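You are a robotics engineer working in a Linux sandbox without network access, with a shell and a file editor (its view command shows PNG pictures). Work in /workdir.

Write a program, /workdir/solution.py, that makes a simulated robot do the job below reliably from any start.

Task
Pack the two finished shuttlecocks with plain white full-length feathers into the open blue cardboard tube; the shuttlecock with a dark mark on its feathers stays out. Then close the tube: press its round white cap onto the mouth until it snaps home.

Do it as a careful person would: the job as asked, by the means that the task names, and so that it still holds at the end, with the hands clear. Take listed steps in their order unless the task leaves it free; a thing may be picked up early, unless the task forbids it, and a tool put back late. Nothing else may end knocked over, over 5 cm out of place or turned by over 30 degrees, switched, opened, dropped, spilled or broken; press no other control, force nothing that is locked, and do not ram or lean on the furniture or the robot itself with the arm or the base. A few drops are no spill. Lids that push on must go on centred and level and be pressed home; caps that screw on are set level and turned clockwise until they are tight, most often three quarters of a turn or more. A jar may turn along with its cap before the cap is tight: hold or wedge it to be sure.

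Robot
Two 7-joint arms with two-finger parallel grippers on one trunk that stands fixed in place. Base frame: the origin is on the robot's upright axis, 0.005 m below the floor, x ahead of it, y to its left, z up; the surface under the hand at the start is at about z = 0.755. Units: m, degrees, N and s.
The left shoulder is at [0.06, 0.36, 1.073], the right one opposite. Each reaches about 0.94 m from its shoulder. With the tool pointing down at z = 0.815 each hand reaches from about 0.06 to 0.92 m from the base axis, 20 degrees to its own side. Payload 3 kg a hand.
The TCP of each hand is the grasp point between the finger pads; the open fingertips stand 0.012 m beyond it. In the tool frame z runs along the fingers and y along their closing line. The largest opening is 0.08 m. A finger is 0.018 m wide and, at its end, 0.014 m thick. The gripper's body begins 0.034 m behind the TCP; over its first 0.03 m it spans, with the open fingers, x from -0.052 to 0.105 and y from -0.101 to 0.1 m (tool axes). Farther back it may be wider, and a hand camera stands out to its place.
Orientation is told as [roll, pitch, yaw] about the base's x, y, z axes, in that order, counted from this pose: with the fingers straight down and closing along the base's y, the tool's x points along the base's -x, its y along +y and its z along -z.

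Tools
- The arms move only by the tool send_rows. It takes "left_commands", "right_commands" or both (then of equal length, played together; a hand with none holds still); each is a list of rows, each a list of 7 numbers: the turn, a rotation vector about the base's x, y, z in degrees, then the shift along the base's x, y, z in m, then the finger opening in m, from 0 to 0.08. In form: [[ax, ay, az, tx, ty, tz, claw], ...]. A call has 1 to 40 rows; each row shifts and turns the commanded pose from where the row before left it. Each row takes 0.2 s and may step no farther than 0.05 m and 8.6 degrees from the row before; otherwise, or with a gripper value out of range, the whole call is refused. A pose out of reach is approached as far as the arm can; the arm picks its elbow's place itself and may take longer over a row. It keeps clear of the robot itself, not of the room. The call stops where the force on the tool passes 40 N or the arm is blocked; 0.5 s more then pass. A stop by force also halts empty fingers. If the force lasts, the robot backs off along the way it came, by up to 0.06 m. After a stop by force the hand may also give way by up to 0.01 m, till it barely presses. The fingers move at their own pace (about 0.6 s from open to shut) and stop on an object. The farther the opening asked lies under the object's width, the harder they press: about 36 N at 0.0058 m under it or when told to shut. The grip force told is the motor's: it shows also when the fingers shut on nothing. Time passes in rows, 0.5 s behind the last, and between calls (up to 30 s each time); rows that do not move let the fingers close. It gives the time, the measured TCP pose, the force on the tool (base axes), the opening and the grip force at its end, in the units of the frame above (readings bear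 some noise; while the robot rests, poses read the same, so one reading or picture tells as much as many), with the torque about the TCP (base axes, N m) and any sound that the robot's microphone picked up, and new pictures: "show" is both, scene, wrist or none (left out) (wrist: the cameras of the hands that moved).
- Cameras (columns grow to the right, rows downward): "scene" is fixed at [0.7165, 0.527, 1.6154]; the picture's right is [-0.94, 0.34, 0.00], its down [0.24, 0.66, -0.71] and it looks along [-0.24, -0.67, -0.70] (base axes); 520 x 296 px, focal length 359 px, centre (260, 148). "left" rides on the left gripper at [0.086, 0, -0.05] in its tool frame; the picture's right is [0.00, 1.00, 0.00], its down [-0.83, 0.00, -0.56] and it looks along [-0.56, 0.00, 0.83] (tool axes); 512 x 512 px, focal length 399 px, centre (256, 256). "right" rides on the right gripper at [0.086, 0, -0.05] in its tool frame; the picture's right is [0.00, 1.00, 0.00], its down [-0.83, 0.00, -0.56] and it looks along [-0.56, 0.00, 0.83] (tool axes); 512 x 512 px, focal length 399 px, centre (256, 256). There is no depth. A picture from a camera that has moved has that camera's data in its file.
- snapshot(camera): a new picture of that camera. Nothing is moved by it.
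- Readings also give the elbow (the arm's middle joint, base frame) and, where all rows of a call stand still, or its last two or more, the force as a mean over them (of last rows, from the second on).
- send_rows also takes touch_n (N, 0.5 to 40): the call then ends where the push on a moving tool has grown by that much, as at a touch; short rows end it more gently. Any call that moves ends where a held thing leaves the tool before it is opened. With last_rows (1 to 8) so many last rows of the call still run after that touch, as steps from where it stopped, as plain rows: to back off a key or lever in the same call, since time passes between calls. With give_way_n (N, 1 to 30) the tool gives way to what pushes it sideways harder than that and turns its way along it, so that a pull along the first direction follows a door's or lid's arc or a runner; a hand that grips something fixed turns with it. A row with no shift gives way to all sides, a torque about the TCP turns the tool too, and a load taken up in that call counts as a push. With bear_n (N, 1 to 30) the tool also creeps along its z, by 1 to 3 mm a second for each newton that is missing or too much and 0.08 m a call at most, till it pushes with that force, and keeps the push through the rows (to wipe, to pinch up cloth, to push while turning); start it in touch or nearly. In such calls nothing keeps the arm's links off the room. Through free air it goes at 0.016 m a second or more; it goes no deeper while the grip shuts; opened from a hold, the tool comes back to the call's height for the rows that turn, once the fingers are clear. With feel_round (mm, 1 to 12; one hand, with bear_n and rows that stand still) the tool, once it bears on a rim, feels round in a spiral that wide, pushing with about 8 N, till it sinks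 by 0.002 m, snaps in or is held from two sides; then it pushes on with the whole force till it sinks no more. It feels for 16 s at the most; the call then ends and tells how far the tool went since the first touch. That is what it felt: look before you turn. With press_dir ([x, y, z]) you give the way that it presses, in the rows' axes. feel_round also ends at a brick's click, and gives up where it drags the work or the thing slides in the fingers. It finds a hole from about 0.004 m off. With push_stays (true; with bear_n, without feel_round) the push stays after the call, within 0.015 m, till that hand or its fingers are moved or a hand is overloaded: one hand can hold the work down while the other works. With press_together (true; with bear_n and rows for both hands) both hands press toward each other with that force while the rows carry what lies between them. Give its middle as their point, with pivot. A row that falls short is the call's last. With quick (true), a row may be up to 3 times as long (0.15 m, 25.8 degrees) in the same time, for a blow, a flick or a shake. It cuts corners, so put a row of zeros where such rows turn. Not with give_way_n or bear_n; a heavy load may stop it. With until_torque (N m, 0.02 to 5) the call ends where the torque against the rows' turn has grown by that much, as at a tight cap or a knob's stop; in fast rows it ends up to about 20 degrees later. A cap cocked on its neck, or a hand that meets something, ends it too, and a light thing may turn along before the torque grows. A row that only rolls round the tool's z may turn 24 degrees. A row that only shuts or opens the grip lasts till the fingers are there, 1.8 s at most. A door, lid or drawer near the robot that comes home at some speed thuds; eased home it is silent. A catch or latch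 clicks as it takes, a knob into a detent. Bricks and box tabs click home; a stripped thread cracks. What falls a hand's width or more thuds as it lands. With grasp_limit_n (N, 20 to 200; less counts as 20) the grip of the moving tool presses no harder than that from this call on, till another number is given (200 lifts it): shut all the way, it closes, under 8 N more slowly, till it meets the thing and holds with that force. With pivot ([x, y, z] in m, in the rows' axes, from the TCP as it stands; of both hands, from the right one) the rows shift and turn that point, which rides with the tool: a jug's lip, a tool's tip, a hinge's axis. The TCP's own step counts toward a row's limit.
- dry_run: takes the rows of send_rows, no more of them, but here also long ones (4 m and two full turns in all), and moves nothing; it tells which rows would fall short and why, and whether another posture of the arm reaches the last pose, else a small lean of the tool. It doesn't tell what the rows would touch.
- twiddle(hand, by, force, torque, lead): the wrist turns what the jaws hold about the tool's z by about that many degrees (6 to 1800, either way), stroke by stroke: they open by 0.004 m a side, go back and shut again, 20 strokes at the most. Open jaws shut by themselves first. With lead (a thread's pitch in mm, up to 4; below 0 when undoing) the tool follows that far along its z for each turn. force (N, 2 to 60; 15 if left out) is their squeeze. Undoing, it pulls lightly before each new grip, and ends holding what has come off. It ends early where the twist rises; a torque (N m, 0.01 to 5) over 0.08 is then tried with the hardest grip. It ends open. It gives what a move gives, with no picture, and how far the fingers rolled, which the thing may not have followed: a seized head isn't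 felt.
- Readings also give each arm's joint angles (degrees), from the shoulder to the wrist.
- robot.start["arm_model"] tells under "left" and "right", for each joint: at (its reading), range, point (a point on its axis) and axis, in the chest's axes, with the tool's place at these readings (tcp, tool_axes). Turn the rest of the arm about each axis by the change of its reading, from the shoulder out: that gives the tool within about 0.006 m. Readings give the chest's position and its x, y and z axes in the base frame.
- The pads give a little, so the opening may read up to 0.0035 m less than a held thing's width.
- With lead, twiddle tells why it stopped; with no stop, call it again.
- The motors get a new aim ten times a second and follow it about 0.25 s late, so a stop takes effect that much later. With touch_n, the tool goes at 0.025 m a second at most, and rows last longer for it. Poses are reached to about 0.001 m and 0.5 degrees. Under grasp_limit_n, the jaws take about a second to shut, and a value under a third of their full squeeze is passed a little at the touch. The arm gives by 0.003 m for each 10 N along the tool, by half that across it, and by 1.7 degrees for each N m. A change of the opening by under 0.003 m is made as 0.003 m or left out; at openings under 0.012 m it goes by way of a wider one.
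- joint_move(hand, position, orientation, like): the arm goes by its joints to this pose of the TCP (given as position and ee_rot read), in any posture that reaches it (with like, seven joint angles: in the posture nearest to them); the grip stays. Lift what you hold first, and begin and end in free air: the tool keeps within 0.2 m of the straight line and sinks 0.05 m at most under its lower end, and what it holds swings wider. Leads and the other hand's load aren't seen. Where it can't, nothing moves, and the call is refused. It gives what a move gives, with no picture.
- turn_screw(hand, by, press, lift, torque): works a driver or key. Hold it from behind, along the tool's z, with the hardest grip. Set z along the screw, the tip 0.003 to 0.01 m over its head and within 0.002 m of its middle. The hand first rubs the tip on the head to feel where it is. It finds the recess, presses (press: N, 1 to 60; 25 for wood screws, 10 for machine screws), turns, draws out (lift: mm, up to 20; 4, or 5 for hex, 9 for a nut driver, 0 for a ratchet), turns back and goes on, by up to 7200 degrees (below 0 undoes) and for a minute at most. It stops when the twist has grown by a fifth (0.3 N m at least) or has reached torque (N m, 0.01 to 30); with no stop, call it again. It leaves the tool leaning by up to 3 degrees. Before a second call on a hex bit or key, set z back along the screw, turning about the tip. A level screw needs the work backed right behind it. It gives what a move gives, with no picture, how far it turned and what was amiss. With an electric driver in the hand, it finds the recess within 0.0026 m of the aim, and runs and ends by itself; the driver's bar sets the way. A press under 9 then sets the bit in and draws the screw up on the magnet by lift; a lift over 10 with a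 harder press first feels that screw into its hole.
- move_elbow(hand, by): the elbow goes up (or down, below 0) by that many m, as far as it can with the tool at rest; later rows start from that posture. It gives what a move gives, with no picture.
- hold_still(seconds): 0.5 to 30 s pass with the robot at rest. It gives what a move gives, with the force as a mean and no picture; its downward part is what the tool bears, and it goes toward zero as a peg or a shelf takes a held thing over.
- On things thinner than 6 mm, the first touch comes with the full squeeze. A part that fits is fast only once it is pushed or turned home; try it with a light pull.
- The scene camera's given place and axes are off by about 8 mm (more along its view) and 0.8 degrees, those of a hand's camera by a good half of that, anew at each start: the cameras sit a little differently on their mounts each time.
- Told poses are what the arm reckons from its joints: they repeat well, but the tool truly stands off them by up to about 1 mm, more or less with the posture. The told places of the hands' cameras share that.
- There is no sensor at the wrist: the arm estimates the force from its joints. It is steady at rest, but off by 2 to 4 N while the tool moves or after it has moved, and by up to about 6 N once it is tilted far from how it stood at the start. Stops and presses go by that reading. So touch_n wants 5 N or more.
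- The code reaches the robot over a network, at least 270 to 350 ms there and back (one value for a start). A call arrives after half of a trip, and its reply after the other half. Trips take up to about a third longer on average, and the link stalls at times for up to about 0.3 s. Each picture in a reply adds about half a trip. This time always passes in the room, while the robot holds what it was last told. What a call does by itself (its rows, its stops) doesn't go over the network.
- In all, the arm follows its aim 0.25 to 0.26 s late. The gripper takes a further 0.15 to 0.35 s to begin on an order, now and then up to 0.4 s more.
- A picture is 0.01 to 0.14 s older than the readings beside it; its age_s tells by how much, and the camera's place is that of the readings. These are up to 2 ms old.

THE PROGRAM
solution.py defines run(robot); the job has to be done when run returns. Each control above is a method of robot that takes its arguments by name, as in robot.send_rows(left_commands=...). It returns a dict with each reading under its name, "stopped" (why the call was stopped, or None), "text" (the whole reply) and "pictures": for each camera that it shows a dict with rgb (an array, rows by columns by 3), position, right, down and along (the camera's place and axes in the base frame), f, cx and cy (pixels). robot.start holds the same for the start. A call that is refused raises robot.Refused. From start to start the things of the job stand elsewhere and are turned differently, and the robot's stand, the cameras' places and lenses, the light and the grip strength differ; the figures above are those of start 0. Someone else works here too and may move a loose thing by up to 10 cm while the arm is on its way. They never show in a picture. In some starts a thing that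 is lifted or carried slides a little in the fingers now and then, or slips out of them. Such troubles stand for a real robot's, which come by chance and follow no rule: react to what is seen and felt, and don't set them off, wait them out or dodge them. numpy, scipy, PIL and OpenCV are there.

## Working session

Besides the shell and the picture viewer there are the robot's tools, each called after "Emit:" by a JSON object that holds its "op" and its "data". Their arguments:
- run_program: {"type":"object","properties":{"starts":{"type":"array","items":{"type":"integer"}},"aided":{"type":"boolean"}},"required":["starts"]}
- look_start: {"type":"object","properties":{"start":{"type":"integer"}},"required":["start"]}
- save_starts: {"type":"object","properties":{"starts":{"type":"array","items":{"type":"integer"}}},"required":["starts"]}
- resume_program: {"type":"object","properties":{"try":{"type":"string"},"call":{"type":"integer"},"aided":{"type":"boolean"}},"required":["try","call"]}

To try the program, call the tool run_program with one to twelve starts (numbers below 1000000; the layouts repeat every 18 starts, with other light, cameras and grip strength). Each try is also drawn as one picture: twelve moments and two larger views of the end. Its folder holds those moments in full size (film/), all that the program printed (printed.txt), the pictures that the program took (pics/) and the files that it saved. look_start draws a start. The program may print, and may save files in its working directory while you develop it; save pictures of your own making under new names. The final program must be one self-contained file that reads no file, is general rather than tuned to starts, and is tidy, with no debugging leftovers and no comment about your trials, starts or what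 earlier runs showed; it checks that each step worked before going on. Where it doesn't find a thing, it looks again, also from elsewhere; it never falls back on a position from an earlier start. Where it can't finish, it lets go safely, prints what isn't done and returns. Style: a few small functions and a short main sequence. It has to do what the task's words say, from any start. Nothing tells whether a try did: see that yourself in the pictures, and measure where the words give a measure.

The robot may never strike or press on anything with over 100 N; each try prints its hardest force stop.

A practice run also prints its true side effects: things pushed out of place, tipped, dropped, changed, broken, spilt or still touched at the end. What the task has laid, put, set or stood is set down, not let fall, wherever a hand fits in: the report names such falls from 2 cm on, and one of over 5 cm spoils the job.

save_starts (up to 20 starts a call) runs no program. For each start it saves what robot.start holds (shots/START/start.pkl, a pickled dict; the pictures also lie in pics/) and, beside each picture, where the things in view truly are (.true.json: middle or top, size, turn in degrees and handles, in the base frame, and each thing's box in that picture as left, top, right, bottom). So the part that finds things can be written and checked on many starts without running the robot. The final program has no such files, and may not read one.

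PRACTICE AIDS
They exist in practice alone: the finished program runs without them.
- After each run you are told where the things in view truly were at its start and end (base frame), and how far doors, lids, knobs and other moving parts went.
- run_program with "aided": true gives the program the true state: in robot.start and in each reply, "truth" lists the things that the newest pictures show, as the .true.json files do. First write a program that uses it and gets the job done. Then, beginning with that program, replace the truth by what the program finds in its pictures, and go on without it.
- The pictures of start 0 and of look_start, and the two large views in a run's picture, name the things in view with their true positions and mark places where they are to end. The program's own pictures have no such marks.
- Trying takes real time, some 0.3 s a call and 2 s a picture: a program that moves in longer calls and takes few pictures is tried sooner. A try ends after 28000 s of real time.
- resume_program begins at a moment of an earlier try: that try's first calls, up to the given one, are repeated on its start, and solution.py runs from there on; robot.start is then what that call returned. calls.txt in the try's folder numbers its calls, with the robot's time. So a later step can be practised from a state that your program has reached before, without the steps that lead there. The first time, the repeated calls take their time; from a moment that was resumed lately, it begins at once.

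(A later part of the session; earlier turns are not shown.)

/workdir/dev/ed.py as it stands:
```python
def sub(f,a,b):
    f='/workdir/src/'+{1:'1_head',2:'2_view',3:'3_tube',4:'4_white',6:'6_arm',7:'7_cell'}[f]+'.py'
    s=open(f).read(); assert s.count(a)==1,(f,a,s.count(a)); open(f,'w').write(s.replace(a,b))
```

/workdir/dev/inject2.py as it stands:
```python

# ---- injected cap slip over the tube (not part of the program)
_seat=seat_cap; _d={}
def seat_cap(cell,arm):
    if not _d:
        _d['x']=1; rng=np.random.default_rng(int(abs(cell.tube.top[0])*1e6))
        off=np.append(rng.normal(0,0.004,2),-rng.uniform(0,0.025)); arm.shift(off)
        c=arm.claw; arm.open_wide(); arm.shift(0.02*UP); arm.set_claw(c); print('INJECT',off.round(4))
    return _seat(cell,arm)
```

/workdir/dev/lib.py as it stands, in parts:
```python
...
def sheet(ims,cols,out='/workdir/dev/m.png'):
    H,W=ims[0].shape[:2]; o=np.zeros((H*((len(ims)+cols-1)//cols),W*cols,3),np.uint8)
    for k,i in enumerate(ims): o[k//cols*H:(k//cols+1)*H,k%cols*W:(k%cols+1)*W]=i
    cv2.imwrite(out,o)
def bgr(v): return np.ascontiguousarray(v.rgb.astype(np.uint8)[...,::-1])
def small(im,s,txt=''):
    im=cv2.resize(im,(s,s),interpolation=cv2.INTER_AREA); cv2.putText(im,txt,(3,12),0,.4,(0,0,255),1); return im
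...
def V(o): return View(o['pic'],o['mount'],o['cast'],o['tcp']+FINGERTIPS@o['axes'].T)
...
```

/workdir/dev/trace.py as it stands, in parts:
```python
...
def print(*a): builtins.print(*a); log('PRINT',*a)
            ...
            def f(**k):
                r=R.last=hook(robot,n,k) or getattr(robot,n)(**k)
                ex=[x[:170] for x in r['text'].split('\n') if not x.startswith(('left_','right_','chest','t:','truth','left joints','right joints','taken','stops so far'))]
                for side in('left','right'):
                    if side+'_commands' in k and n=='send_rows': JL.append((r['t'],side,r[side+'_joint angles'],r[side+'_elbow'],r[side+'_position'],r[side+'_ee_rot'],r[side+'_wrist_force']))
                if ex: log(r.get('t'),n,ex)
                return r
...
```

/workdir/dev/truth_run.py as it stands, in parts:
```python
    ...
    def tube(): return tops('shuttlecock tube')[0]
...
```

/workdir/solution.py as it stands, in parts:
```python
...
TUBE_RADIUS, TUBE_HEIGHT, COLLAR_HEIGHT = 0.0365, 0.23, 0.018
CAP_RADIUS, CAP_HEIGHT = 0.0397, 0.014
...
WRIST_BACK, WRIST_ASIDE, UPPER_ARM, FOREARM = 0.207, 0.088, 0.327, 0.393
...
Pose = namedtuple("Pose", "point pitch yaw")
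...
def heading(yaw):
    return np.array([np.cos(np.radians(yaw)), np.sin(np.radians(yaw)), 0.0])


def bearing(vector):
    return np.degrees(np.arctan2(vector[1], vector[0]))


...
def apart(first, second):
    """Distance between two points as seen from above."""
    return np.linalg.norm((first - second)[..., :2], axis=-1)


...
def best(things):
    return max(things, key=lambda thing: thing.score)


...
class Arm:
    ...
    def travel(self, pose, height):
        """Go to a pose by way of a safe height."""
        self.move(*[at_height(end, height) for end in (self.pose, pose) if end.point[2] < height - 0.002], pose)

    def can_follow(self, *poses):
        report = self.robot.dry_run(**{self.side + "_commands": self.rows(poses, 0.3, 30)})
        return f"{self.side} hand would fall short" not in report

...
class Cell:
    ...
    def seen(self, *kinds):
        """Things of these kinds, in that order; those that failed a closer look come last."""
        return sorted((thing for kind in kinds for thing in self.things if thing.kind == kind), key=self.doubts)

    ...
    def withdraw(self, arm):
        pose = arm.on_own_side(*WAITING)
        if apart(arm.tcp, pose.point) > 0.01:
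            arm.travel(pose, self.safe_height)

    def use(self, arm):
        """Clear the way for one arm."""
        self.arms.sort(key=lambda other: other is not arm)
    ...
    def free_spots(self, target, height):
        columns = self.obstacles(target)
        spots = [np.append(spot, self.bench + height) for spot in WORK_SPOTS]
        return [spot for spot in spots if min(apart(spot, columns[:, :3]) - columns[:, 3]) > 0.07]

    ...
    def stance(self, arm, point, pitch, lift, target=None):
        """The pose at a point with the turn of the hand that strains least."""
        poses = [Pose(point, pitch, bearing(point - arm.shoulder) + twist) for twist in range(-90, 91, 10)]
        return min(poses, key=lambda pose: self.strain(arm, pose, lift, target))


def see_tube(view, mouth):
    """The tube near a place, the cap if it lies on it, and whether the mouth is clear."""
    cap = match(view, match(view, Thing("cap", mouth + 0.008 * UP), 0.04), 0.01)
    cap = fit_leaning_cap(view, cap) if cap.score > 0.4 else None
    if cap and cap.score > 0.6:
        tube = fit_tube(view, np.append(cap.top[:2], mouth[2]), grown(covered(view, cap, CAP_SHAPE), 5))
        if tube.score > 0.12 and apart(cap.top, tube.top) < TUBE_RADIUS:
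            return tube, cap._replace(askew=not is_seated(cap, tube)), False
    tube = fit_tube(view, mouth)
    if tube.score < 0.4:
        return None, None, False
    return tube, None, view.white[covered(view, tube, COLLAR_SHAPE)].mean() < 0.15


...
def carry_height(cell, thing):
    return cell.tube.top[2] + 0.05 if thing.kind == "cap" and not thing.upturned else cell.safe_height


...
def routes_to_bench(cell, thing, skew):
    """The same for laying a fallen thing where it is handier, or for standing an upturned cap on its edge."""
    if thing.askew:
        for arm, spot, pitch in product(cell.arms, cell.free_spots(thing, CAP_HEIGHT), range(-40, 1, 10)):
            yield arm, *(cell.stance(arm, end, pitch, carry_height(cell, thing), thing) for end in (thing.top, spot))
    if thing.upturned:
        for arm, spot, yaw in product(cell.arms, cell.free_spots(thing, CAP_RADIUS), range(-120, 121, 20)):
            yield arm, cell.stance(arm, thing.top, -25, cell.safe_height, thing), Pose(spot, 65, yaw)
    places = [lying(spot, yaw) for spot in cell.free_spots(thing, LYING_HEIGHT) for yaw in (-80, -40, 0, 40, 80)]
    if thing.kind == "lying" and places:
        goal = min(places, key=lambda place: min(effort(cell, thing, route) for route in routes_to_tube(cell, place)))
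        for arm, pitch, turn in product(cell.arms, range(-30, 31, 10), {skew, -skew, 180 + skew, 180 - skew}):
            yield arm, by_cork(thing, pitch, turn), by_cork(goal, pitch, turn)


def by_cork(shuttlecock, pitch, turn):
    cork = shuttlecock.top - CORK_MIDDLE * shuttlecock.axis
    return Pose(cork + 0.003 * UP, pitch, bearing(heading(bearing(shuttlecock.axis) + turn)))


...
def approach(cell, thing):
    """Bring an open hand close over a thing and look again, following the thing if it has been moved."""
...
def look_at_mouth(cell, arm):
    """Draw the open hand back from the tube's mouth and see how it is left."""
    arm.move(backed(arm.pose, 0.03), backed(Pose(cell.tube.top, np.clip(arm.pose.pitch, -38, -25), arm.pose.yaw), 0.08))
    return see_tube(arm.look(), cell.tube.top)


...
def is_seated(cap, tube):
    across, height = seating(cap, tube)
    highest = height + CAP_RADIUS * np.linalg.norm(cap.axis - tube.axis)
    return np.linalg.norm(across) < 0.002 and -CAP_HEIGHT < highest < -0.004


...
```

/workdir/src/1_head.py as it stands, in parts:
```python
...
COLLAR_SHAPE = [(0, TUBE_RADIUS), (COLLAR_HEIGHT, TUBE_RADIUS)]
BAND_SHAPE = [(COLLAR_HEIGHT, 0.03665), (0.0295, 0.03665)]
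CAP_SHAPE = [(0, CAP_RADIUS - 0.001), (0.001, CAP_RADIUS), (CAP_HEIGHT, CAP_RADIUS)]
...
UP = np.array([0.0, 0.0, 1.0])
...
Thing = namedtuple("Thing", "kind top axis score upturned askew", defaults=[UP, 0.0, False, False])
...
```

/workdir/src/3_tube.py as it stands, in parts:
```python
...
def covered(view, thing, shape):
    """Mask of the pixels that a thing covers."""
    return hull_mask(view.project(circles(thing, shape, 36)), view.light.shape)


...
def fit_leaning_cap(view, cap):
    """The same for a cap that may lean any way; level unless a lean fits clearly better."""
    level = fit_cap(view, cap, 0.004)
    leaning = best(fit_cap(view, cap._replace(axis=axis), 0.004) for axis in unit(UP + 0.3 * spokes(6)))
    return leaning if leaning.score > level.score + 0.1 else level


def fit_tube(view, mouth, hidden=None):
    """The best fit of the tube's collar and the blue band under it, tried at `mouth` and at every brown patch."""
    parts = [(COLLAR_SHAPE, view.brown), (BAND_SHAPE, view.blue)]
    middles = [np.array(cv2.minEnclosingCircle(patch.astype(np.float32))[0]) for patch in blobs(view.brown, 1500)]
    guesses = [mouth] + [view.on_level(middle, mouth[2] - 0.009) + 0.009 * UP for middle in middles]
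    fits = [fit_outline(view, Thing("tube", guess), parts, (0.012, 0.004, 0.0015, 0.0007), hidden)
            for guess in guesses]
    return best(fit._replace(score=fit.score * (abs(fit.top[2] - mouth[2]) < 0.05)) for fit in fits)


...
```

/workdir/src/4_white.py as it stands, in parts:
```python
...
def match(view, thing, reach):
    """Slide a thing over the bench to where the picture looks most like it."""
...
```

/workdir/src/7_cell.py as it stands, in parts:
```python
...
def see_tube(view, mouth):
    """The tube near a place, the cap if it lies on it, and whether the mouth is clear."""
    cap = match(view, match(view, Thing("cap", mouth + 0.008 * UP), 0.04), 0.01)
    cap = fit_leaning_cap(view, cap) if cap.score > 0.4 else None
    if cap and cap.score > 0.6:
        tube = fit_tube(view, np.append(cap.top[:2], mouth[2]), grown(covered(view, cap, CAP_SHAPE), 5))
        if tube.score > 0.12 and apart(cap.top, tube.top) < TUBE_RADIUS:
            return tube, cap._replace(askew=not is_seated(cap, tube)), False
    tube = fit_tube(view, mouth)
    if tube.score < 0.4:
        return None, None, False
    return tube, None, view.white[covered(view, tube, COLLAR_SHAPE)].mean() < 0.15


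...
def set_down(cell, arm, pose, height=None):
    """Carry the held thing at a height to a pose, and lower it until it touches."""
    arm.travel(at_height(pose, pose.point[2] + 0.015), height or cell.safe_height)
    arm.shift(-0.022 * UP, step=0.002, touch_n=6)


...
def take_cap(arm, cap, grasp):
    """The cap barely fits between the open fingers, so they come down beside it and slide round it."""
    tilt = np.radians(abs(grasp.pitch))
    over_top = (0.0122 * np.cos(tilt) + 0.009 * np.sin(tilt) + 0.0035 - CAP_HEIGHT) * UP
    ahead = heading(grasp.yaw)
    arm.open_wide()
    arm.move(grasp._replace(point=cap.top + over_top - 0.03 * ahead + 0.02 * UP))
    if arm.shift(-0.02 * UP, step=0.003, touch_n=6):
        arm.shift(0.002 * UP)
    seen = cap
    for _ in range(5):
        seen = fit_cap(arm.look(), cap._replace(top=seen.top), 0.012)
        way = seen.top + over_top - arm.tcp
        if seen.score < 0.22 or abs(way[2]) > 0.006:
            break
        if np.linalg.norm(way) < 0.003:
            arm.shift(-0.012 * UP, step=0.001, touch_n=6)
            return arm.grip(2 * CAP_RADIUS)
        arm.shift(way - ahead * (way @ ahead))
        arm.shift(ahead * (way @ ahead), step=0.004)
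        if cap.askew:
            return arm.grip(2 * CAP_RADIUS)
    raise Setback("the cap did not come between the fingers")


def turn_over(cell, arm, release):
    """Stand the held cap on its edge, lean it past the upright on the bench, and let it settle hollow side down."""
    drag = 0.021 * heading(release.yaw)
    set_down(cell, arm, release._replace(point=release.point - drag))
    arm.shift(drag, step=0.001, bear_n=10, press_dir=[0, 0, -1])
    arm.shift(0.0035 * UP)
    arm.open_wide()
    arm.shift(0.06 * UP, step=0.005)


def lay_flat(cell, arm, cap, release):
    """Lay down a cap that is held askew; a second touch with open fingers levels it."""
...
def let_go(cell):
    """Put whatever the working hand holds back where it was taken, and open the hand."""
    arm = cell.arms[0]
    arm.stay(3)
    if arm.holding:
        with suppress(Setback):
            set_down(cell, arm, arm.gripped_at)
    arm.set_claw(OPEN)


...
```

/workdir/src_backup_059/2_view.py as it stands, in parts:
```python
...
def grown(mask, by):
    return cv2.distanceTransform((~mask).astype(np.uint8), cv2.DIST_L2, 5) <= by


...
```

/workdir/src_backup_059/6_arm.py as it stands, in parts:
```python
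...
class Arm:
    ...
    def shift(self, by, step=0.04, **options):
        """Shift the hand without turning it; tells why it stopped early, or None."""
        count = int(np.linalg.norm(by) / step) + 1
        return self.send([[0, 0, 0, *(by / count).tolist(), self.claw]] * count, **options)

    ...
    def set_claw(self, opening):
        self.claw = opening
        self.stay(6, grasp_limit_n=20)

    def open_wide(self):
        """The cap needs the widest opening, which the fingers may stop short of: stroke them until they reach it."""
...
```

```bash
cd /workdir; cat > dev/g.py <<'EOF'
from lib import *
L=pickle.load(open('/workdir/runs/060_start312/views.pkl','rb')); ims=[]
for i,o in enumerate(L):
    if i>22 and o['tag']=='inspect_tube' and len(ims)<8:
        v=V(o); mouth=o['tcp']+0.11*o['axes'][:,2]
        c=match(v, match(v, Thing("cap", mouth + 0.008 * UP), 0.04), 0.01); f=fit_leaning_cap(v,c)
        t=fit_tube(v, np.append(f.top[:2], mouth[2]), grown(covered(v, f, CAP_SHAPE), 5))
        print(i,o['side'],mouth*1e3,round(c.score,2),f.top*1e3,f.axis,f.score,t.top*1e3,t.score)
        ims.append(small(bgr(v),256,str(i)))
sheet(ims,4)
EOF
python3 dev/g.py; python3 - <<'EOF'
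import pickle,numpy as np
J=pickle.load(open('runs/060_start312/joints.pkl','rb'))
for j in J:
    if 130<j[0]<260 and j[1]=='right': print(j[0],j[1],np.round(j[2]).astype(int),np.round(j[4],2),np.round(j[5]),np.round(j[3],2))
EOF
```

```text
25 left [801.88 -56.25 977.25] 0.5 [790.26 -56.56 989.22] [-0.24  0.07  0.97] 0.98125 [796.78 -58.45 977.4 ] 0.00625
26 right [858.56 -90.75 978.76] 0.37 [809.11 -42.02 981.44] [-0.11  0.03  0.99] 0.525 [809.11 -42.02 978.76] 0.0
27 right [885.35  16.65 977.83] 0.0 [963.27  59.85 984.33] [0. 0. 1.] 0.0 [963.27  59.85 977.83] 0.0
30 left [799.6  -49.83 978.14] 0.51 [798.81 -62.26 989.4 ] [-0.15  0.01  0.99] 0.71875 [797.09 -58.61 977.78] 0.075
31 right [858.19 -81.09 979.34] 0.48 [801.73 -46.32 985.5 ] [-0.13  0.07  0.99] 0.51875 [796.94 -55.24 976.97] 0.16875
32 right [898.56  -4.41 977.73] 0.0 [934.06  11.27 984.23] [0. 0. 1.] 0.0 [934.06  11.27 977.73] 0.0
35 left [800.58 -50.62 977.83] 0.51 [798.01 -62.07 989.86] [-0.15 -0.    0.99] 0.7 [797.12 -58.62 977.76] 0.06875
36 right [858.81 -81.91 978.53] 0.46 [802.5  -45.74 985.71] [-0.14  0.06  0.99] 0.53125 [796.5  -55.78 978.69] 0.1875
130.8 right [ 27  38  -4 115   2  18  10] [ 0.64 -0.12  0.78] [  0. -10.  12.] [ 0.29 -0.25  1.27]
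133.0 right [ 27  40  -4 114   2  16  10] [ 0.64 -0.12  0.76] [  0. -10.  12.] [ 0.3  -0.24  1.26]
135.2 right [ 27  40  -4 114   2  16  10] [ 0.64 -0.12  0.77] [  0. -10.  12.] [ 0.3  -0.24  1.26]
137.7 right [ 26  43  -4 107   2  20   9] [ 0.67 -0.11  0.76] [  0. -10.  12.] [ 0.31 -0.24  1.25]
141.4 right [ 26  44  -4 107   2  20   9] [ 0.67 -0.11  0.76] [  0. -10.  12.] [ 0.31 -0.24  1.25]
143.6 right [ 26  44  -4 107   2  20   9] [ 0.67 -0.11  0.76] [  0. -10.  12.] [ 0.31 -0.24  1.25]
146.8 right [25 45 -4 60  1 65 10] [ 0.8  -0.06  1.03] [  0. -10.  12.] [ 0.32 -0.25  1.24]
148.7 right [25 45 -4 60  1 65 10] [ 0.8  -0.06  1.03] [  0. -10.  12.] [ 0.32 -0.24  1.24]
149.9 right [26 45 -4 64  1 62 11] [ 0.79 -0.05  1.01] [ -0. -10.  12.] [ 0.32 -0.24  1.24]
151.9 right [26 45 -4 64  1 62 11] [ 0.79 -0.05  1.01] [ -0. -10.  12.] [ 0.32 -0.24  1.24]
153.0 right [26 44 -4 62  1 64 11] [ 0.79 -0.05  1.03] [ -0. -10.  12.] [ 0.31 -0.25  1.24]
156.1 right [26 44 -4 62  1 64 11] [ 0.79 -0.05  1.03] [ -0. -10.  12.] [ 0.31 -0.25  1.24]
158.7 right [26 44 -4 62  1 64 11] [ 0.79 -0.05  1.03] [ -0. -10.  12.] [ 0.31 -0.25  1.24]
161.2 right [26 44 -4 62  1 64 11] [ 0.79 -0.05  1.03] [ -0. -10.  12.] [ 0.31 -0.25  1.24]
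164.3 right [ 28  -4  -2 100   5  95  26] [ 0.5  -0.13  1.22] [ 0. 12.  0.] [ 0.11 -0.34  1.4 ]
167.7 right [ 24 -44 -35 133 -16  80 -52] [ 0.42 -0.49  1.2 ] [  0. -10.  50.] [-0.08 -0.47  1.35]
185.6 right [ 41  33 -28  86  23  36 -13] [ 0.81 -0.11  1.07] [  0. -30.  18.] [ 0.26 -0.24  1.3 ]
187.9 right [ 39  47 -23  62  22  45 -10] [ 0.84 -0.01  1.07] [  0. -30.  24.] [ 0.3  -0.21  1.23]
191.8 right [ 39  -1 -35 106  -2  80 -20] [ 0.6  -0.33  1.16] [ 0.  5. 25.] [ 0.14 -0.36  1.39]
194.8 right [ 31 -48 -39 133 -21  82 -47] [ 0.42 -0.49  1.2 ] [ -0. -10.  50.] [-0.08 -0.51  1.33]
214.5 right [ 48  36 -37  84  32  38 -17] [ 0.81 -0.1   1.07] [  0. -30.  19.] [ 0.26 -0.22  1.29]
218.4 right [ 42  50 -33  59  31  47 -12] [ 0.85 -0.03  1.07] [ -0. -30.  23.] [ 0.3  -0.2   1.22]
222.1 right [ 71  10 -41  98  18  96  28] [ 0.47 -0.03  1.13] [-0. 25. -0.] [ 0.15 -0.27  1.37]
226.8 right [ 55 -66 -47 130 -39  94 -30] [ 0.42 -0.49  1.2 ] [  0. -10.  50.] [-0.04 -0.61  1.25]
246.6 right [ 158  -45 -123   83  -51   45   26] [ 0.81 -0.1   1.07] [  0. -30.  19.] [ 0.32 -0.39  1.26]
251.4 right [164 -71 -97  64 -82  66  27] [ 0.83 -0.04  1.07] [  0. -30.  22.] [ 0.37 -0.37  1.17]
252.9 right [164 -71 -97  64 -82  66  27] [ 0.83 -0.04  1.07] [  0. -30.  22.] [ 0.37 -0.37  1.17]
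255.1 right [164 -71 -97  64 -82  66  27] [ 0.83 -0.04  1.07] [  0. -30.  22.] [ 0.37 -0.37  1.17]
258.1 right [130 -54 -66  97 -40 110  64] [ 0.5  -0.13  1.22] [-0. 11.  0.] [ 0.27 -0.49  1.29]
```

View /workdir/dev/m.png

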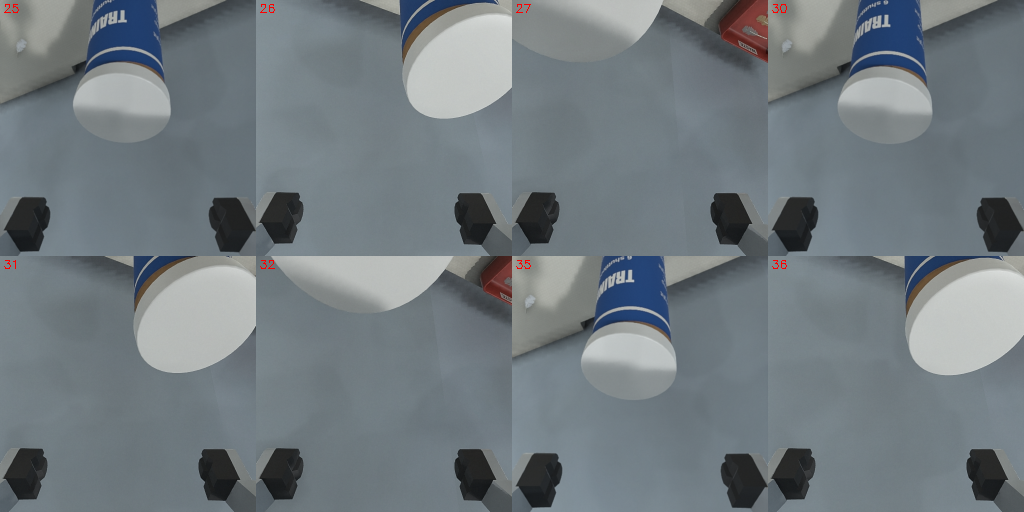

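```bash
cd /workdir; cd dev && python3 - <<'EOF'
from ed import sub
sub(7,'''        if tube.score > 0.12 and apart(cap.top, tube.top) < TUBE_RADIUS:
''','''        if tube.score > 0 and apart(cap.top, tube.top) < TUBE_RADIUS and 0 < cap.top[2] - tube.top[2] + 0.003 < 0.022:
''')
sub(7,'''        if tube.score > 0 and apart(cap.top, tube.top) < TUBE_RADIUS and 0 < cap.top[2] - tube.top[2] + 0.003 < 0.022:
''','''        if tube.score > 0 and apart(cap.top, tube.top) < TUBE_RADIUS and -0.003 < cap.top[2] - tube.top[2] < 0.02:
''')
sub(7,'''    if thing.askew:
        for arm, spot, pitch in product(cell.arms, cell.free_spots(thing, CAP_HEIGHT), range(-40, 1, 10)):
            yield arm, *(cell.stance(arm, end, pitch, carry_height(cell, thing), thing) for end in (thing.top, spot))
''','''    turns = {skew, -skew, 180 + skew, 180 - skew}  # of the hand against the way the thing leans
    if thing.askew:
        for arm, spot, pitch in product(cell.arms, cell.free_spots(thing, CAP_HEIGHT), range(-40, 11, 10)):
            release = cell.stance(arm, spot, pitch, carry_height(cell, thing), thing)
            yield from ((arm, Pose(thing.top, pitch, turned_yaw(thing, turn)), release) for turn in turns)
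''')
sub(7,'''range(-30, 31, 10), {skew, -skew, 180 + skew, 180 - skew}):''','''range(-30, 31, 10), turns):''')
sub(7,'''def by_cork(shuttlecock, pitch, turn):''','''def turned_yaw(thing, turn):
    return bearing(heading(bearing(thing.axis) + turn))


def by_cork(shuttlecock, pitch, turn):''')
sub(7,'''pitch, bearing(heading(bearing(shuttlecock.axis) + turn)))''','''pitch, turned_yaw(shuttlecock, turn))''')
sub(7,'''            arm.travel(pose, self.safe_height)

    def use''','''            arm.travel(pose, self.safe_height)
            arm.raise_elbow()

    def use''')
sub(6,'''    def can_follow(self''','''    def raise_elbow(self):
        """Undo the elbow's outward drift, which would in time bring the shoulder to its stop."""
        if self.reply[self.side + "_elbow"][2] < self.shoulder[2] + 0.9 * UPPER_ARM:
            self.reply = self.robot.move_elbow(hand=self.side, by=0.1)

    def can_follow(self''')
EOF
cd ..; cat src/*.py dev/trace.py dev/inject2.py > solution.py; python3 - <<'EOF'
import pickle,glob,numpy as np
d=pickle.load(open(glob.glob('shots/*/start.pkl')[0],'rb')); print(d['arm_model']['right']['point'][0], d['chest position'])
for d in sorted(glob.glob('runs/023_*')):
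    J=pickle.load(open(d+'/joints.pkl','rb'))
    print([(j[1][0],round(j[2][2]),round(j[3][2],3)) for j in J if abs(abs(j[4][1])-.49)<.01])
EOF
```

```text
[0.06, -0.36, 0.0] [0.0, -0.0001, 1.0731]Traceback (most recent call last):
  File "<stdin>", line 4, in <module>
FileNotFoundError: [Errno 2] No such file or directory: 'runs/023_start1000/joints.pkl'
```

Emit:
{"op": "run_program", "data": {"starts": [312,314,319,320,321,322,323,325], "aided": true}}

```text
start 312: the program ran to its end; ended at 316 s after 151 calls; force stops 0; side effects: none; picture: runs/061_start312/film.png
truly, at the start (base frame, m): shuttlecock middle [0.699, 0.107, 0.791], turned -1.0 degrees; shuttlecock tube middle [0.796, -0.057, 0.864], turned -74.0 degrees; shuttlecock middle [0.512, -0.083, 0.791], turned 140.0 degrees
truly, at the end (base frame, m): shuttlecock tube middle [0.797, -0.057, 0.864], turned -74.0 degrees
INJECT [-0.0012 -0.0035 -0.0077]
Setback: the cap did not go over the rim
Setback: the cap lay askew on the tube and had to be taken off
Done: the plain shuttlecocks are in the tube and the cap has snapped home.

start 314: the program ran to its end; ended at 367 s after 163 calls; force stops 0; side effects: none; picture: runs/061_start314/film.png
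truly, at the start (base frame, m): shuttlecock middle [0.537, 0.093, 0.787], turned -155.0 degrees; shuttlecock tube middle [0.774, 0.032, 0.86], turned -48.0 degrees; shuttlecock middle [0.63, 0.125, 0.787], turned 177.0 degrees
truly, at the end (base frame, m): shuttlecock tube middle [0.774, 0.032, 0.86], turned -48.0 degrees
INJECT [ 0.0007 -0.007  -0.0047]
Setback: the cap did not go over the rim
Setback: the cap lay askew on the tube and had to be taken off
Done: the plain shuttlecocks are in the tube and the cap has snapped home.

start 319: the program ran to its end; ended at 358 s after 172 calls; force stops 0; side effects: none; picture: runs/061_start319/film.png
truly, at the start (base frame, m): shuttlecock middle [0.489, 0.102, 0.79], turned -60.0 degrees; shuttlecock tube middle [0.606, 0.185, 0.863], turned 69.0 degrees; shuttlecock middle [0.477, 0.217, 0.79], turned 160.0 degrees
truly, at the end (base frame, m): shuttlecock tube middle [0.606, 0.185, 0.863], turned 69.0 degrees; tube cap middle [0.606, 0.185, 0.974], turned -80.0 degrees
INJECT [-0.0012 -0.001  -0.0101]
Setback: the cap did not go over the rim
Setback: the tube is nowhere to be seen
Done: the plain shuttlecocks are in the tube and the cap has snapped home.

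start 320: the program ran to its end; ended at 1162 s after 602 calls; force stops 0; side effects: none; picture: runs/061_start320/film.png
truly, at the start (base frame, m): shuttlecock middle [0.676, 0.133, 0.8], turned 141.0 degrees; shuttlecock tube middle [0.685, -0.02, 0.873], turned -164.0 degrees; shuttlecock middle [0.5, 0.101, 0.8], turned -84.0 degrees
truly, at the end (base frame, m): shuttlecock tube middle [0.685, -0.02, 0.873], turned -164.0 degrees
INJECT [ 0.0029  0.001  -0.0184]
Setback: the cap did not go over the rim
Setback: the tube is nowhere to be seen
Setback: the tube is nowhere to be seen
Setback: the tube is nowhere to be seen
Setback: the tube is nowhere to be seen
Setback: the tube is nowhere to be seen
Setback: the tube is nowhere to be seen
Setback: the tube is nowhere to be seen
Setback: the tube is nowhere to be seen
Setback: the tube is nowhere to be seen
Not done: 2 of 2 shuttlecocks are packed and the tube is not closed.

start 321: the program ran to its end; ended at 856 s after 368 calls; force stops 0; side effects: tube/cap is still touched; picture: runs/061_start321/film.png
truly, at the start (base frame, m): shuttlecock middle [0.476, 0.322, 0.788], turned 48.0 degrees; shuttlecock tube middle [0.724, 0.038, 0.861], turned -17.0 degrees; shuttlecock middle [0.428, -0.041, 0.788], turned -55.0 degrees
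truly, at the end (base frame, m): shuttlecock middle [0.723, 0.039, 0.817], turned 48.0 degrees; shuttlecock tube middle [0.726, 0.039, 0.861], turned -15.0 degrees; tube cap middle [0.417, -0.493, 1.193], turned 147.0 degrees
INJECT [ 0.0057 -0.0104 -0.0213]
Setback: the cap did not go over the rim
Setback: the cap lay hollow side up and had to be turned over
Setback: the cap is nowhere to be seen
Setback: the cap is nowhere to be seen
Setback: the cap is nowhere to be seen
Setback: the cap is nowhere to be seen
Setback: the cap is nowhere to be seen
Setback: the cap is nowhere to be seen
Setback: the cap is nowhere to be seen
Setback: the cap is nowhere to be seen
Not done: 2 of 2 shuttlecocks are packed and the tube is not closed.

start 322: the program ran to its end; ended at 325 s after 150 calls; force stops 0; side effects: none; picture: runs/061_start322/film.png
truly, at the start (base frame, m): shuttlecock middle [0.75, -0.057, 0.792], turned -13.0 degrees; shuttlecock tube middle [0.84, 0.075, 0.864], turned 97.0 degrees; shuttlecock middle [0.472, 0.165, 0.792], turned 120.0 degrees
truly, at the end (base frame, m): shuttlecock tube middle [0.84, 0.075, 0.864], turned 97.0 degrees
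INJECT [ 0.0021 -0.0035 -0.0247]
Setback: the cap did not go over the rim
Setback: the cap lay askew on the tube and had to be taken off
Done: the plain shuttlecocks are in the tube and the cap has snapped home.

start 323: the program ran to its end; ended at 315 s after 152 calls; force stops 0; side effects: none; picture: runs/061_start323/film.png
truly, at the start (base frame, m): shuttlecock middle [0.527, -0.013, 0.787], turned -154.0 degrees; shuttlecock tube middle [0.731, -0.256, 0.859], turned 157.0 degrees; shuttlecock middle [0.64, 0.005, 0.787], turned -137.0 degrees
truly, at the end (base frame, m): shuttlecock tube middle [0.732, -0.255, 0.859], turned 158.0 degrees
INJECT [-0.0011  0.0039 -0.005 ]
Setback: the cap did not go over the rim
Setback: the cap lay askew on the tube and had to be taken off
Done: the plain shuttlecocks are in the tube and the cap has snapped home.

start 325: the program ran to its end; ended at 670 s after 286 calls; force stops 0; side effects: none; picture: runs/061_start325/film.png
truly, at the start (base frame, m): shuttlecock middle [0.463, 0.105, 0.799], turned 24.0 degrees; shuttlecock tube middle [0.857, -0.013, 0.872], turned -84.0 degrees; shuttlecock middle [0.772, -0.146, 0.799], turned 131.0 degrees
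truly, at the end (base frame, m): shuttlecock tube middle [0.857, -0.013, 0.872], turned -84.0 degrees
Setback: stopped in row 8 (right hand): the held thing left the tool; the commanded pose is now the measured one
INJECT [-0.0051  0.0042 -0.0063]
Setback: the cap did not go over the rim
Setback: the right hand fell short
Setback: the cap is nowhere to be seen
Setback: the right hand fell short
Setback: the right hand fell short
Setback: the right hand fell short
Setback: the cap is nowhere to be seen
Setback: the left hand fell short
Setback: the right hand fell short
Not done: 2 of 2 shuttlecocks are packed and the tube is not closed.
```

```bash
cd /workdir; cat > dev/g.py <<'EOF'
from lib import *
ims=[]
for s,n in ((320,3),(319,2),(325,3)):
  L=pickle.load(open(f'/workdir/runs/061_start{s}/views.pkl','rb')); k=[i for i,o in enumerate(L) if o['tag']=='seat_cap'][0]; m=0
  for i,o in enumerate(L):
    if i>k and o['tag']=='inspect_tube' and L[i-1]['tag']=='survey' and m<n:
        m+=1; v=V(o); mouth=o['tcp']+0.11*o['axes'][:,2]
        c=match(v, match(v, Thing("cap", mouth + 0.008 * UP), 0.04), 0.01); f=fit_leaning_cap(v,c)
        t=fit_tube(v, np.append(f.top[:2], mouth[2]), grown(covered(v, f, CAP_SHAPE), 5))
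        print(s,i,o['side'],mouth*1e3,round(c.score,2),f.top*1e3,f.axis,f.score,t.top*1e3,t.score)
        ims.append(small(bgr(v),256,f'{s} {i}'))
sheet(ims,4)
EOF
python3 dev/g.py; grep -v '^   [ft]' runs/061_start325/log.txt | grep -B5 -m1 'fell short' | sed "s/\[('cock.*(' cap/cap/" | cut -c1-250; grep -v '^   [ft]' runs/061_start321/log.txt | grep -B8 -A1 -m1 'turned over' | sed "s/\[('.*(' cap/cap/" | cut -c1-220; grep -h move_elbow runs/061_*/log.txt | head -3; grep -c move_elbow runs/061_*/calls.txt
```

```text
320 25 left [687.14 -19.15 985.95] 0.8 [685.25 -19.44 992.03] [-0. -0.  1.] 0.9875 [686.21 -19.93 985.65] 0.0
320 30 right [686.19 -19.36 986.8 ] 0.88 [683.44 -19.01 992.18] [-0. -0.  1.] 0.875 [684.67 -18.63 985.52] 0.0
320 35 left [688.1  -14.65 985.7 ] 0.78 [685.16 -19.5  991.7 ] [-0. -0.  1.] 0.9875 [686.17 -20.04 985.22] 0.0
319 25 right [602.42 192.71 976.45] 0.89 [605.78 185.07 982.71] [-0.01 -0.01  1.  ] 0.8875 [606.79 185.37 975.85] 0.0
319 30 left [589.81 167.59 976.4 ] 0.8 [606.12 184.99 981.99] [-0.01  0.01  1.  ] 0.8875 [607.8  184.08 974.92] 0.0
325 34 left [856.8  -14.45 988.03] 0.51 [857.46  -8.12 997.33] [-0.1   0.17  0.98] 0.70625 [856.17 -12.91 986.57] 0.0
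325 38 left [856.99 -13.46 987.84] 0.52 [849.54  -4.85 997.36] [-0.21  0.21  0.96] 0.9625 [856.66 -12.75 986.41] 0.0
325 50 left [857.1  -11.01 987.83] 0.52 [857.37  -8.23 997.67] [-0.09  0.17  0.98] 0.70625 [856.63 -13.06 986.43] 0.0
   see_tube -> [None, None, False]
251.0 move_elbow ['left hand out of reach, approached as far as the arm can: row 1']
LOOK 35 inspect_tube right P([867.9, -61.9, 1084.0],-30,20) 0.08 cap', [0.85, -0.006, 0.991], 17)]
   see_tube -> [None, None, False]
260.0 send_rows ['right hand out of reach, approached as far as the arm can: row 1 (row 1: the arm is stretched; short by 0.003 m and 0.0 degrees)']
PRINT Setback: the right hand fell short
LOOK 32 approach left P([420.1, 490.2, 1200.2],-10,-50) 0.0801 cap', [0.852, -0.136, 0.753], 180)]
LOOK 33 approach right P([817.2, -143.4, 835.9],-25,16) 0.0801 cap', [0.852, -0.136, 0.753], 180)]
   approach -> [right, <cap [852.2, -136.0, 759.2] ax[0.0, 0.0] 0.71>, P([852.2, -136.0, 759.2],-25,16), P([550.0, -100.0, 784.9],65,0)]
LOOK 34 take_cap right P([824.2, -144.3, 764.3],-25,16) 0.0801 cap', [0.852, -0.136, 0.753], 180)]
LOOK 35 take_cap right P([847.5, -138.1, 764.0],-25,16) 0.0801 []
LOOK 36 take_cap right P([852.7, -135.9, 763.9],-25,16) 0.0801 []
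265.8 send_rows ["stopped in row 9 (right hand): the force on the tool changed by as much as was asked; the commanded pose now lies on the row's line, as far along as the tool got"]
277.8 send_rows ["stopped in row 11 (right hand): the force on the tool changed by as much as was asked; the commanded pose now lies on the row's line, as far along as the tool got"]
PRINT Setback: the cap lay hollow side up and had to be turned over
LOOK 37 survey right P([499.6, -130.1, 1221.1],12,0) 0.0801 cap', [0.494, -0.13, 1.216], 97)]
4.0 move_elbow ['right hand out of reach, approached as far as the arm can: row 1']
10.6 move_elbow ['left hand out of reach, approached as far as the arm can: row 1']
228.8 move_elbow ['right hand out of reach, approached as far as the arm can: row 1']
runs/061_start312/calls.txt:4
runs/061_start314/calls.txt:5
runs/061_start319/calls.txt:4
runs/061_start320/calls.txt:12
runs/061_start321/calls.txt:8
runs/061_start322/calls.txt:6
runs/061_start323/calls.txt:3
runs/061_start325/calls.txt:15
```

View /workdir/dev/m.png

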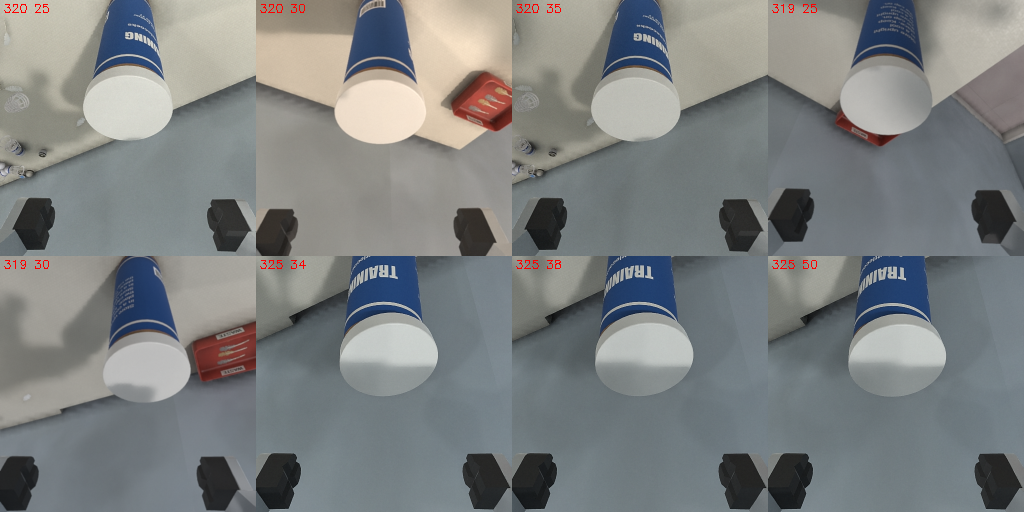

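```bash
cd /workdir; cd dev && python3 - <<'EOF'
from ed import sub
sub(3,'''def fit_tube(view, mouth, hidden=None):
    """The best fit of the tube's collar and the blue band under it, tried at `mouth` and at every brown patch."""
    parts = [(COLLAR_SHAPE, view.brown), (BAND_SHAPE, view.blue)]
''','''def fit_tube(view, mouth, hidden=None, capped=False):
    """The best fit of the tube's collar and the blue band under it, tried at `mouth` and at every brown patch."""
    collar, band = (COLLAR_SHAPE, view.brown), (BAND_SHAPE, view.blue)
    parts = [band, collar] if capped else [collar, band]
''')
sub(7,'''grown(covered(view, cap, CAP_SHAPE), 5))
        if tube.score > 0 and''','''grown(covered(view, cap, CAP_SHAPE), 5), capped=True)
        if tube.score > 0.15 and''')
sub(7,'''    arm.open_wide()
    arm.shift(0.06 * UP, step=0.005)
''','''    arm.open_wide()
    leave_cap(arm)
''')
sub(7,'''    arm.shift(0.06 * UP, step=0.005)


def seating''','''    leave_cap(arm)


def leave_cap(arm):
    """Lift the open fingers off the cap, then close them a little: a cap stuck between them shows as held."""
    arm.shift(0.09 * UP, step=0.005)
    arm.set_claw(0.06)


def seating''')
sub(7,'''            set_down(cell, arm, arm.gripped_at)
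''','''            set_down(cell, arm, arm.gripped_at)
        arm.open_wide()
''')
sub(6,'0.9 * UPPER_ARM','0.85 * UPPER_ARM')
EOF
cd ..; cat > dev/g.py <<'EOF'
from lib import *
from multiprocessing import Pool
def f(d):
    out=[]
    try: L=pickle.load(open(d+'/views.pkl','rb'))
    except FileNotFoundError: return out
    ks=[i for i,o in enumerate(L) if o['tag']=='seat_cap']; m=0
    for i,o in enumerate(L):
        after=bool(ks) and i>ks[0]
        if o['tag']=='look_at_mouth' or o['tag']=='inspect_tube' and L[i-1]['tag']=='survey' and m<4:
            m+=after and o['tag']=='inspect_tube'
            v=V(o); mouth=o['tcp']+(0.11 if o['tag']=='inspect_tube' else .08)*o['axes'][:,2]
            T={x['name']:x for x in o['truth']}
            if 'shuttlecock tube' not in T: continue
            tt=np.array(T['shuttlecock tube']['centre'])+.115*UP; c=T.get('tube cap')
            on=bool(c) and c['centre'][2]>tt[2]-.02
            if not c and after and o['tag']=='look_at_mouth': on=True; c={'tilt':0}
            t0=time.time(); t,cap,clear=see_tube(v,mouth)
            out.append((d[-12:],i,o['tag'],'open' if not on else 'seated' if c['tilt']<4 else 'askew', 'none' if not t else ('open' if clear else 'blocked') if not cap else 'askew' if cap.askew else 'seated', t and round(t.score,2), t and round(np.linalg.norm(t.top-tt)*1e3,1),cap and [round(np.linalg.norm(x)*1e3,1) for x in seating(cap,t)],round(time.time()-t0,1)))
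    return out
R=sum(Pool(8).map(f,[d for p in('047','058','059','060','061') for d in sorted(glob.glob(f'/workdir/runs/{p}_*'))]),[])
import collections
for k,n in collections.Counter((r[2],r[3],r[4]) for r in R).items():
    S=[r for r in R if r[2:5]==k]; print(k,n,min((r[5] for r in S if r[5]),default=None),max((r[6] for r in S if r[5]),default=None),max(r[8] for r in S))
for r in R:
    if r[3]!=r[4]: print(r)
EOF
nproc; time python3 dev/g.py
```

```text
2
('inspect_tube', 'open', 'open') 174 0.79 5.1 1.1
('look_at_mouth', 'open', 'open') 92 0.95 2.2 1.2
('look_at_mouth', 'seated', 'seated') 36 0.38 3.3 10.3
('inspect_tube', 'askew', 'askew') 37 0.21 4.6 10.5
('inspect_tube', 'askew', 'open') 9 0.98 2.5 0.9
('inspect_tube', 'askew', 'none') 6 None None 9.5
('inspect_tube', 'seated', 'seated') 7 0.28 3.7 6.8
('inspect_tube', 'seated', 'askew') 1 0.3 4.3 3.8
('059_start312', 33, 'inspect_tube', 'askew', 'open', np.float64(1.0), np.float64(0.6), None, 0.3)
('059_start312', 44, 'inspect_tube', 'askew', 'open', np.float64(0.98), np.float64(2.5), None, 0.4)
('059_start312', 55, 'inspect_tube', 'askew', 'open', np.float64(1.0), np.float64(1.0), None, 0.9)
('059_start314', 25, 'inspect_tube', 'askew', 'none', None, None, None, 9.5)
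('059_start314', 36, 'inspect_tube', 'askew', 'none', None, None, None, 8.1)
('059_start319', 40, 'inspect_tube', 'askew', 'none', None, None, None, 7.7)
('059_start320', 35, 'inspect_tube', 'askew', 'open', np.float64(0.98), np.float64(1.1), None, 0.6)
('059_start320', 46, 'inspect_tube', 'askew', 'open', np.float64(0.98), np.float64(2.1), None, 0.5)
('059_start320', 57, 'inspect_tube', 'askew', 'open', np.float64(0.99), np.float64(1.0), None, 0.5)
('060_start319', 31, 'inspect_tube', 'askew', 'none', None, None, None, 7.3)
('060_start320', 31, 'inspect_tube', 'askew', 'none', None, None, None, 5.8)
('061_start314', 25, 'inspect_tube', 'askew', 'none', None, None, None, 6.5)
('061_start319', 40, 'inspect_tube', 'seated', 'askew', np.float64(0.3), np.float64(4.3), [np.float64(2.3), np.float64(5.9)], 3.8)
('061_start321', 39, 'inspect_tube', 'askew', 'open', np.float64(0.99), np.float64(1.2), None, 0.5)
('061_start321', 50, 'inspect_tube', 'askew', 'open', np.float64(0.98), np.float64(0.5), None, 0.6)
('061_start321', 61, 'inspect_tube', 'askew', 'open', np.float64(0.99), np.float64(0.7), None, 0.5)
real	2m0.371s
user	3m50.954s
sys	0m2.223s
```

```bash
cd /workdir; cd dev && python3 - <<'EOF'
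from ed import sub
sub(3,'''    leaning = best(''','''    if level.score > 0.9:
        return level
    leaning = best(''')
sub(7,'askew=not is_seated(cap, tube))','askew=not is_seated(cap, tube, slack=0.0015))')
sub(7,'def is_seated(cap, tube):','def is_seated(cap, tube, slack=0.0):')
sub(7,'< 0.002 and -CAP_HEIGHT < highest < -0.004','< 0.002 + slack and -CAP_HEIGHT - slack < highest < -0.004 + slack')
sub(7,'    if not (cap and is_seated(cap, tube)):','    if cap is None or cap.askew:')
sub(7,'    tube, cap, _ = look_at_mouth(cell, arm)','    _, cap, _ = look_at_mouth(cell, arm)')
sub(7,'''    cap = cell.seen("cap")[0]
    seated = is_seated(cap, cell.tube)
    arm, cap, grasp, release = approach(cell, cap)
    if not seated:
''','''    arm, cap, grasp, release = approach(cell, cell.seen("cap")[0])
    if cap.askew or not cell.is_on_tube(cap):
''')
sub(7,'        if thing.top[2] > cell.tube.top[2] - CAP_HEIGHT:','        if cell.is_on_tube(thing):')
sub(7,'''    def doubts(self, thing):''','''    def is_on_tube(self, thing):
        return thing.top[2] > self.tube.top[2] - CAP_HEIGHT

    def doubts(self, thing):''')
EOF
cd ..; cat src/*.py dev/trace.py dev/inject2.py > solution.py; awk 'length>120 {print FILENAME": "FNR": "length}' src/*.py
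```

```text
(no output)
```

Emit:
{"op": "run_program", "data": {"starts": [319,320,321,325,324,326,327,330], "aided": true}}

```text
start 319: the program ran to its end; ended at 313 s after 150 calls; force stops 0; side effects: none; picture: runs/062_start319/film.png
truly, at the start (base frame, m): shuttlecock middle [0.489, 0.102, 0.79], turned -60.0 degrees; shuttlecock tube middle [0.606, 0.185, 0.863], turned 69.0 degrees; shuttlecock middle [0.477, 0.217, 0.79], turned 160.0 degrees
truly, at the end (base frame, m): shuttlecock tube middle [0.606, 0.185, 0.863], turned 69.0 degrees; tube cap middle [0.606, 0.185, 0.974], turned -162.0 degrees
INJECT [ 0.0004  0.0061 -0.0212]
Setback: the cap did not go over the rim
Setback: the cap lay askew on the tube and had to be taken off
Done: the plain shuttlecocks are in the tube and the cap has snapped home.

start 320: the program ran to its end; ended at 348 s after 180 calls; force stops 1, the hardest at 40 N; side effects: none; picture: runs/062_start320/film.png
truly, at the start (base frame, m): shuttlecock middle [0.676, 0.133, 0.8], turned 141.0 degrees; shuttlecock tube middle [0.685, -0.02, 0.873], turned -164.0 degrees; shuttlecock middle [0.5, 0.101, 0.8], turned -84.0 degrees
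truly, at the end (base frame, m): shuttlecock tube middle [0.685, -0.02, 0.873], turned -164.0 degrees
INJECT [-0.0059  0.0051 -0.0045]
Setback: the cap did not go over the rim
Setback: the cap lay askew on the tube and had to be taken off
Done: the plain shuttlecocks are in the tube and the cap has snapped home.

start 321: the program ran to its end; ended at 231 s after 106 calls; force stops 0; side effects: none; picture: runs/062_start321/film.png
truly, at the start (base frame, m): shuttlecock middle [0.476, 0.322, 0.788], turned 48.0 degrees; shuttlecock tube middle [0.724, 0.038, 0.861], turned -17.0 degrees; shuttlecock middle [0.428, -0.041, 0.788], turned -55.0 degrees
truly, at the end (base frame, m): shuttlecock tube middle [0.725, 0.038, 0.861], turned -17.0 degrees
INJECT [-0.0011 -0.0001 -0.0138]
Setback: the cap did not go over the rim
Done: the plain shuttlecocks are in the tube and the cap has snapped home.

start 325: the program ran to its end; ended at 327 s after 161 calls; force stops 0; side effects: none; picture: runs/062_start325/film.png
truly, at the start (base frame, m): shuttlecock middle [0.463, 0.105, 0.799], turned 24.0 degrees; shuttlecock tube middle [0.857, -0.013, 0.872], turned -84.0 degrees; shuttlecock middle [0.772, -0.146, 0.799], turned 131.0 degrees
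truly, at the end (base frame, m): shuttlecock tube middle [0.857, -0.013, 0.872], turned -84.0 degrees
INJECT [ 0.0052 -0.002  -0.0143]
Setback: the cap did not go over the rim
Setback: the right hand fell short
Setback: the right hand fell short
Setback: the cap lay askew on the tube and had to be taken off
Done: the plain shuttlecocks are in the tube and the cap has snapped home.

start 324: the program ran to its end; ended at 309 s after 147 calls; force stops 0; side effects: none; picture: runs/062_start324/film.png
truly, at the start (base frame, m): shuttlecock middle [0.488, 0.161, 0.787], turned -38.0 degrees; shuttlecock tube middle [0.775, -0.131, 0.86], turned 76.0 degrees; shuttlecock middle [0.567, -0.033, 0.787], turned -56.0 degrees
truly, at the end (base frame, m): shuttlecock tube middle [0.776, -0.131, 0.86], turned 76.0 degrees
INJECT [ 0.0012  0.0031 -0.009 ]
Setback: the cap did not go over the rim
Setback: the cap lay askew on the tube and had to be taken off
Done: the plain shuttlecocks are in the tube and the cap has snapped home.

start 326: the program ran to its end; ended at 1101 s after 595 calls; force stops 0; side effects: none; picture: runs/062_start326/film.png
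truly, at the start (base frame, m): shuttlecock middle [0.43, 0.256, 0.786], turned 131.0 degrees; shuttlecock tube middle [0.578, 0.183, 0.858], turned -19.0 degrees; shuttlecock middle [0.448, 0.06, 0.786], turned 173.0 degrees
truly, at the end (base frame, m): shuttlecock tube middle [0.578, 0.183, 0.858], turned -19.0 degrees; tube cap middle [0.564, 0.182, 0.977], turned -71.0 degrees
INJECT [-0.0091  0.     -0.0107]
Setback: the cap did not go over the rim
Setback: the tube is nowhere to be seen
Setback: the tube is nowhere to be seen
Setback: the tube is nowhere to be seen
Setback: the tube is nowhere to be seen
Setback: the tube is nowhere to be seen
Setback: the tube is nowhere to be seen
Setback: the tube is nowhere to be seen
Setback: the tube is nowhere to be seen
Setback: the tube is nowhere to be seen
Not done: 2 of 2 shuttlecocks are packed and the tube is not closed.

start 327: the program ran to its end; ended at 295 s after 146 calls; force stops 0; side effects: none; picture: runs/062_start327/film.png
truly, at the start (base frame, m): shuttlecock middle [0.483, 0.223, 0.783], turned -126.0 degrees; shuttlecock tube middle [0.657, -0.078, 0.856], turned -131.0 degrees; shuttlecock middle [0.496, 0.063, 0.783], turned -26.0 degrees; spoilt feather middle [0.65, 0.262, 0.747], turned -90.0 degrees; waste tray middle [0.683, 0.247, 0.758], turned -90.0 degrees; spoilt feather middle [0.675, 0.258, 0.747], turned -87.0 degrees; spoilt feather middle [0.692, 0.254, 0.747], turned -90.0 degrees; spoilt feather middle [0.715, 0.251, 0.747], turned -87.0 degrees
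truly, at the end (base frame, m): shuttlecock tube middle [0.657, -0.077, 0.856], turned -131.0 degrees
INJECT [-0.0014 -0.0033 -0.0143]
Setback: the cap did not go over the rim
Setback: the cap lay askew on the tube and had to be taken off
Done: the plain shuttlecocks are in the tube and the cap has snapped home.

start 330: the program ran to its end; ended at 438 s after 209 calls; force stops 0; side effects: none; picture: runs/062_start330/film.png
truly, at the start (base frame, m): shuttlecock middle [0.699, 0.107, 0.791], turned -1.0 degrees; shuttlecock tube middle [0.796, -0.058, 0.864], turned -74.0 degrees; shuttlecock middle [0.512, -0.083, 0.791], turned 140.0 degrees
truly, at the end (base frame, m): shuttlecock tube middle [0.797, -0.057, 0.864], turned -73.0 degrees
INJECT [-0.0005  0.0037 -0.0151]
Setback: the cap did not go over the rim
Setback: the cap is nowhere to be seen
Setback: the cap lay askew on the tube and had to be taken off
Done: the plain shuttlecocks are in the tube and the cap has snapped home.
```

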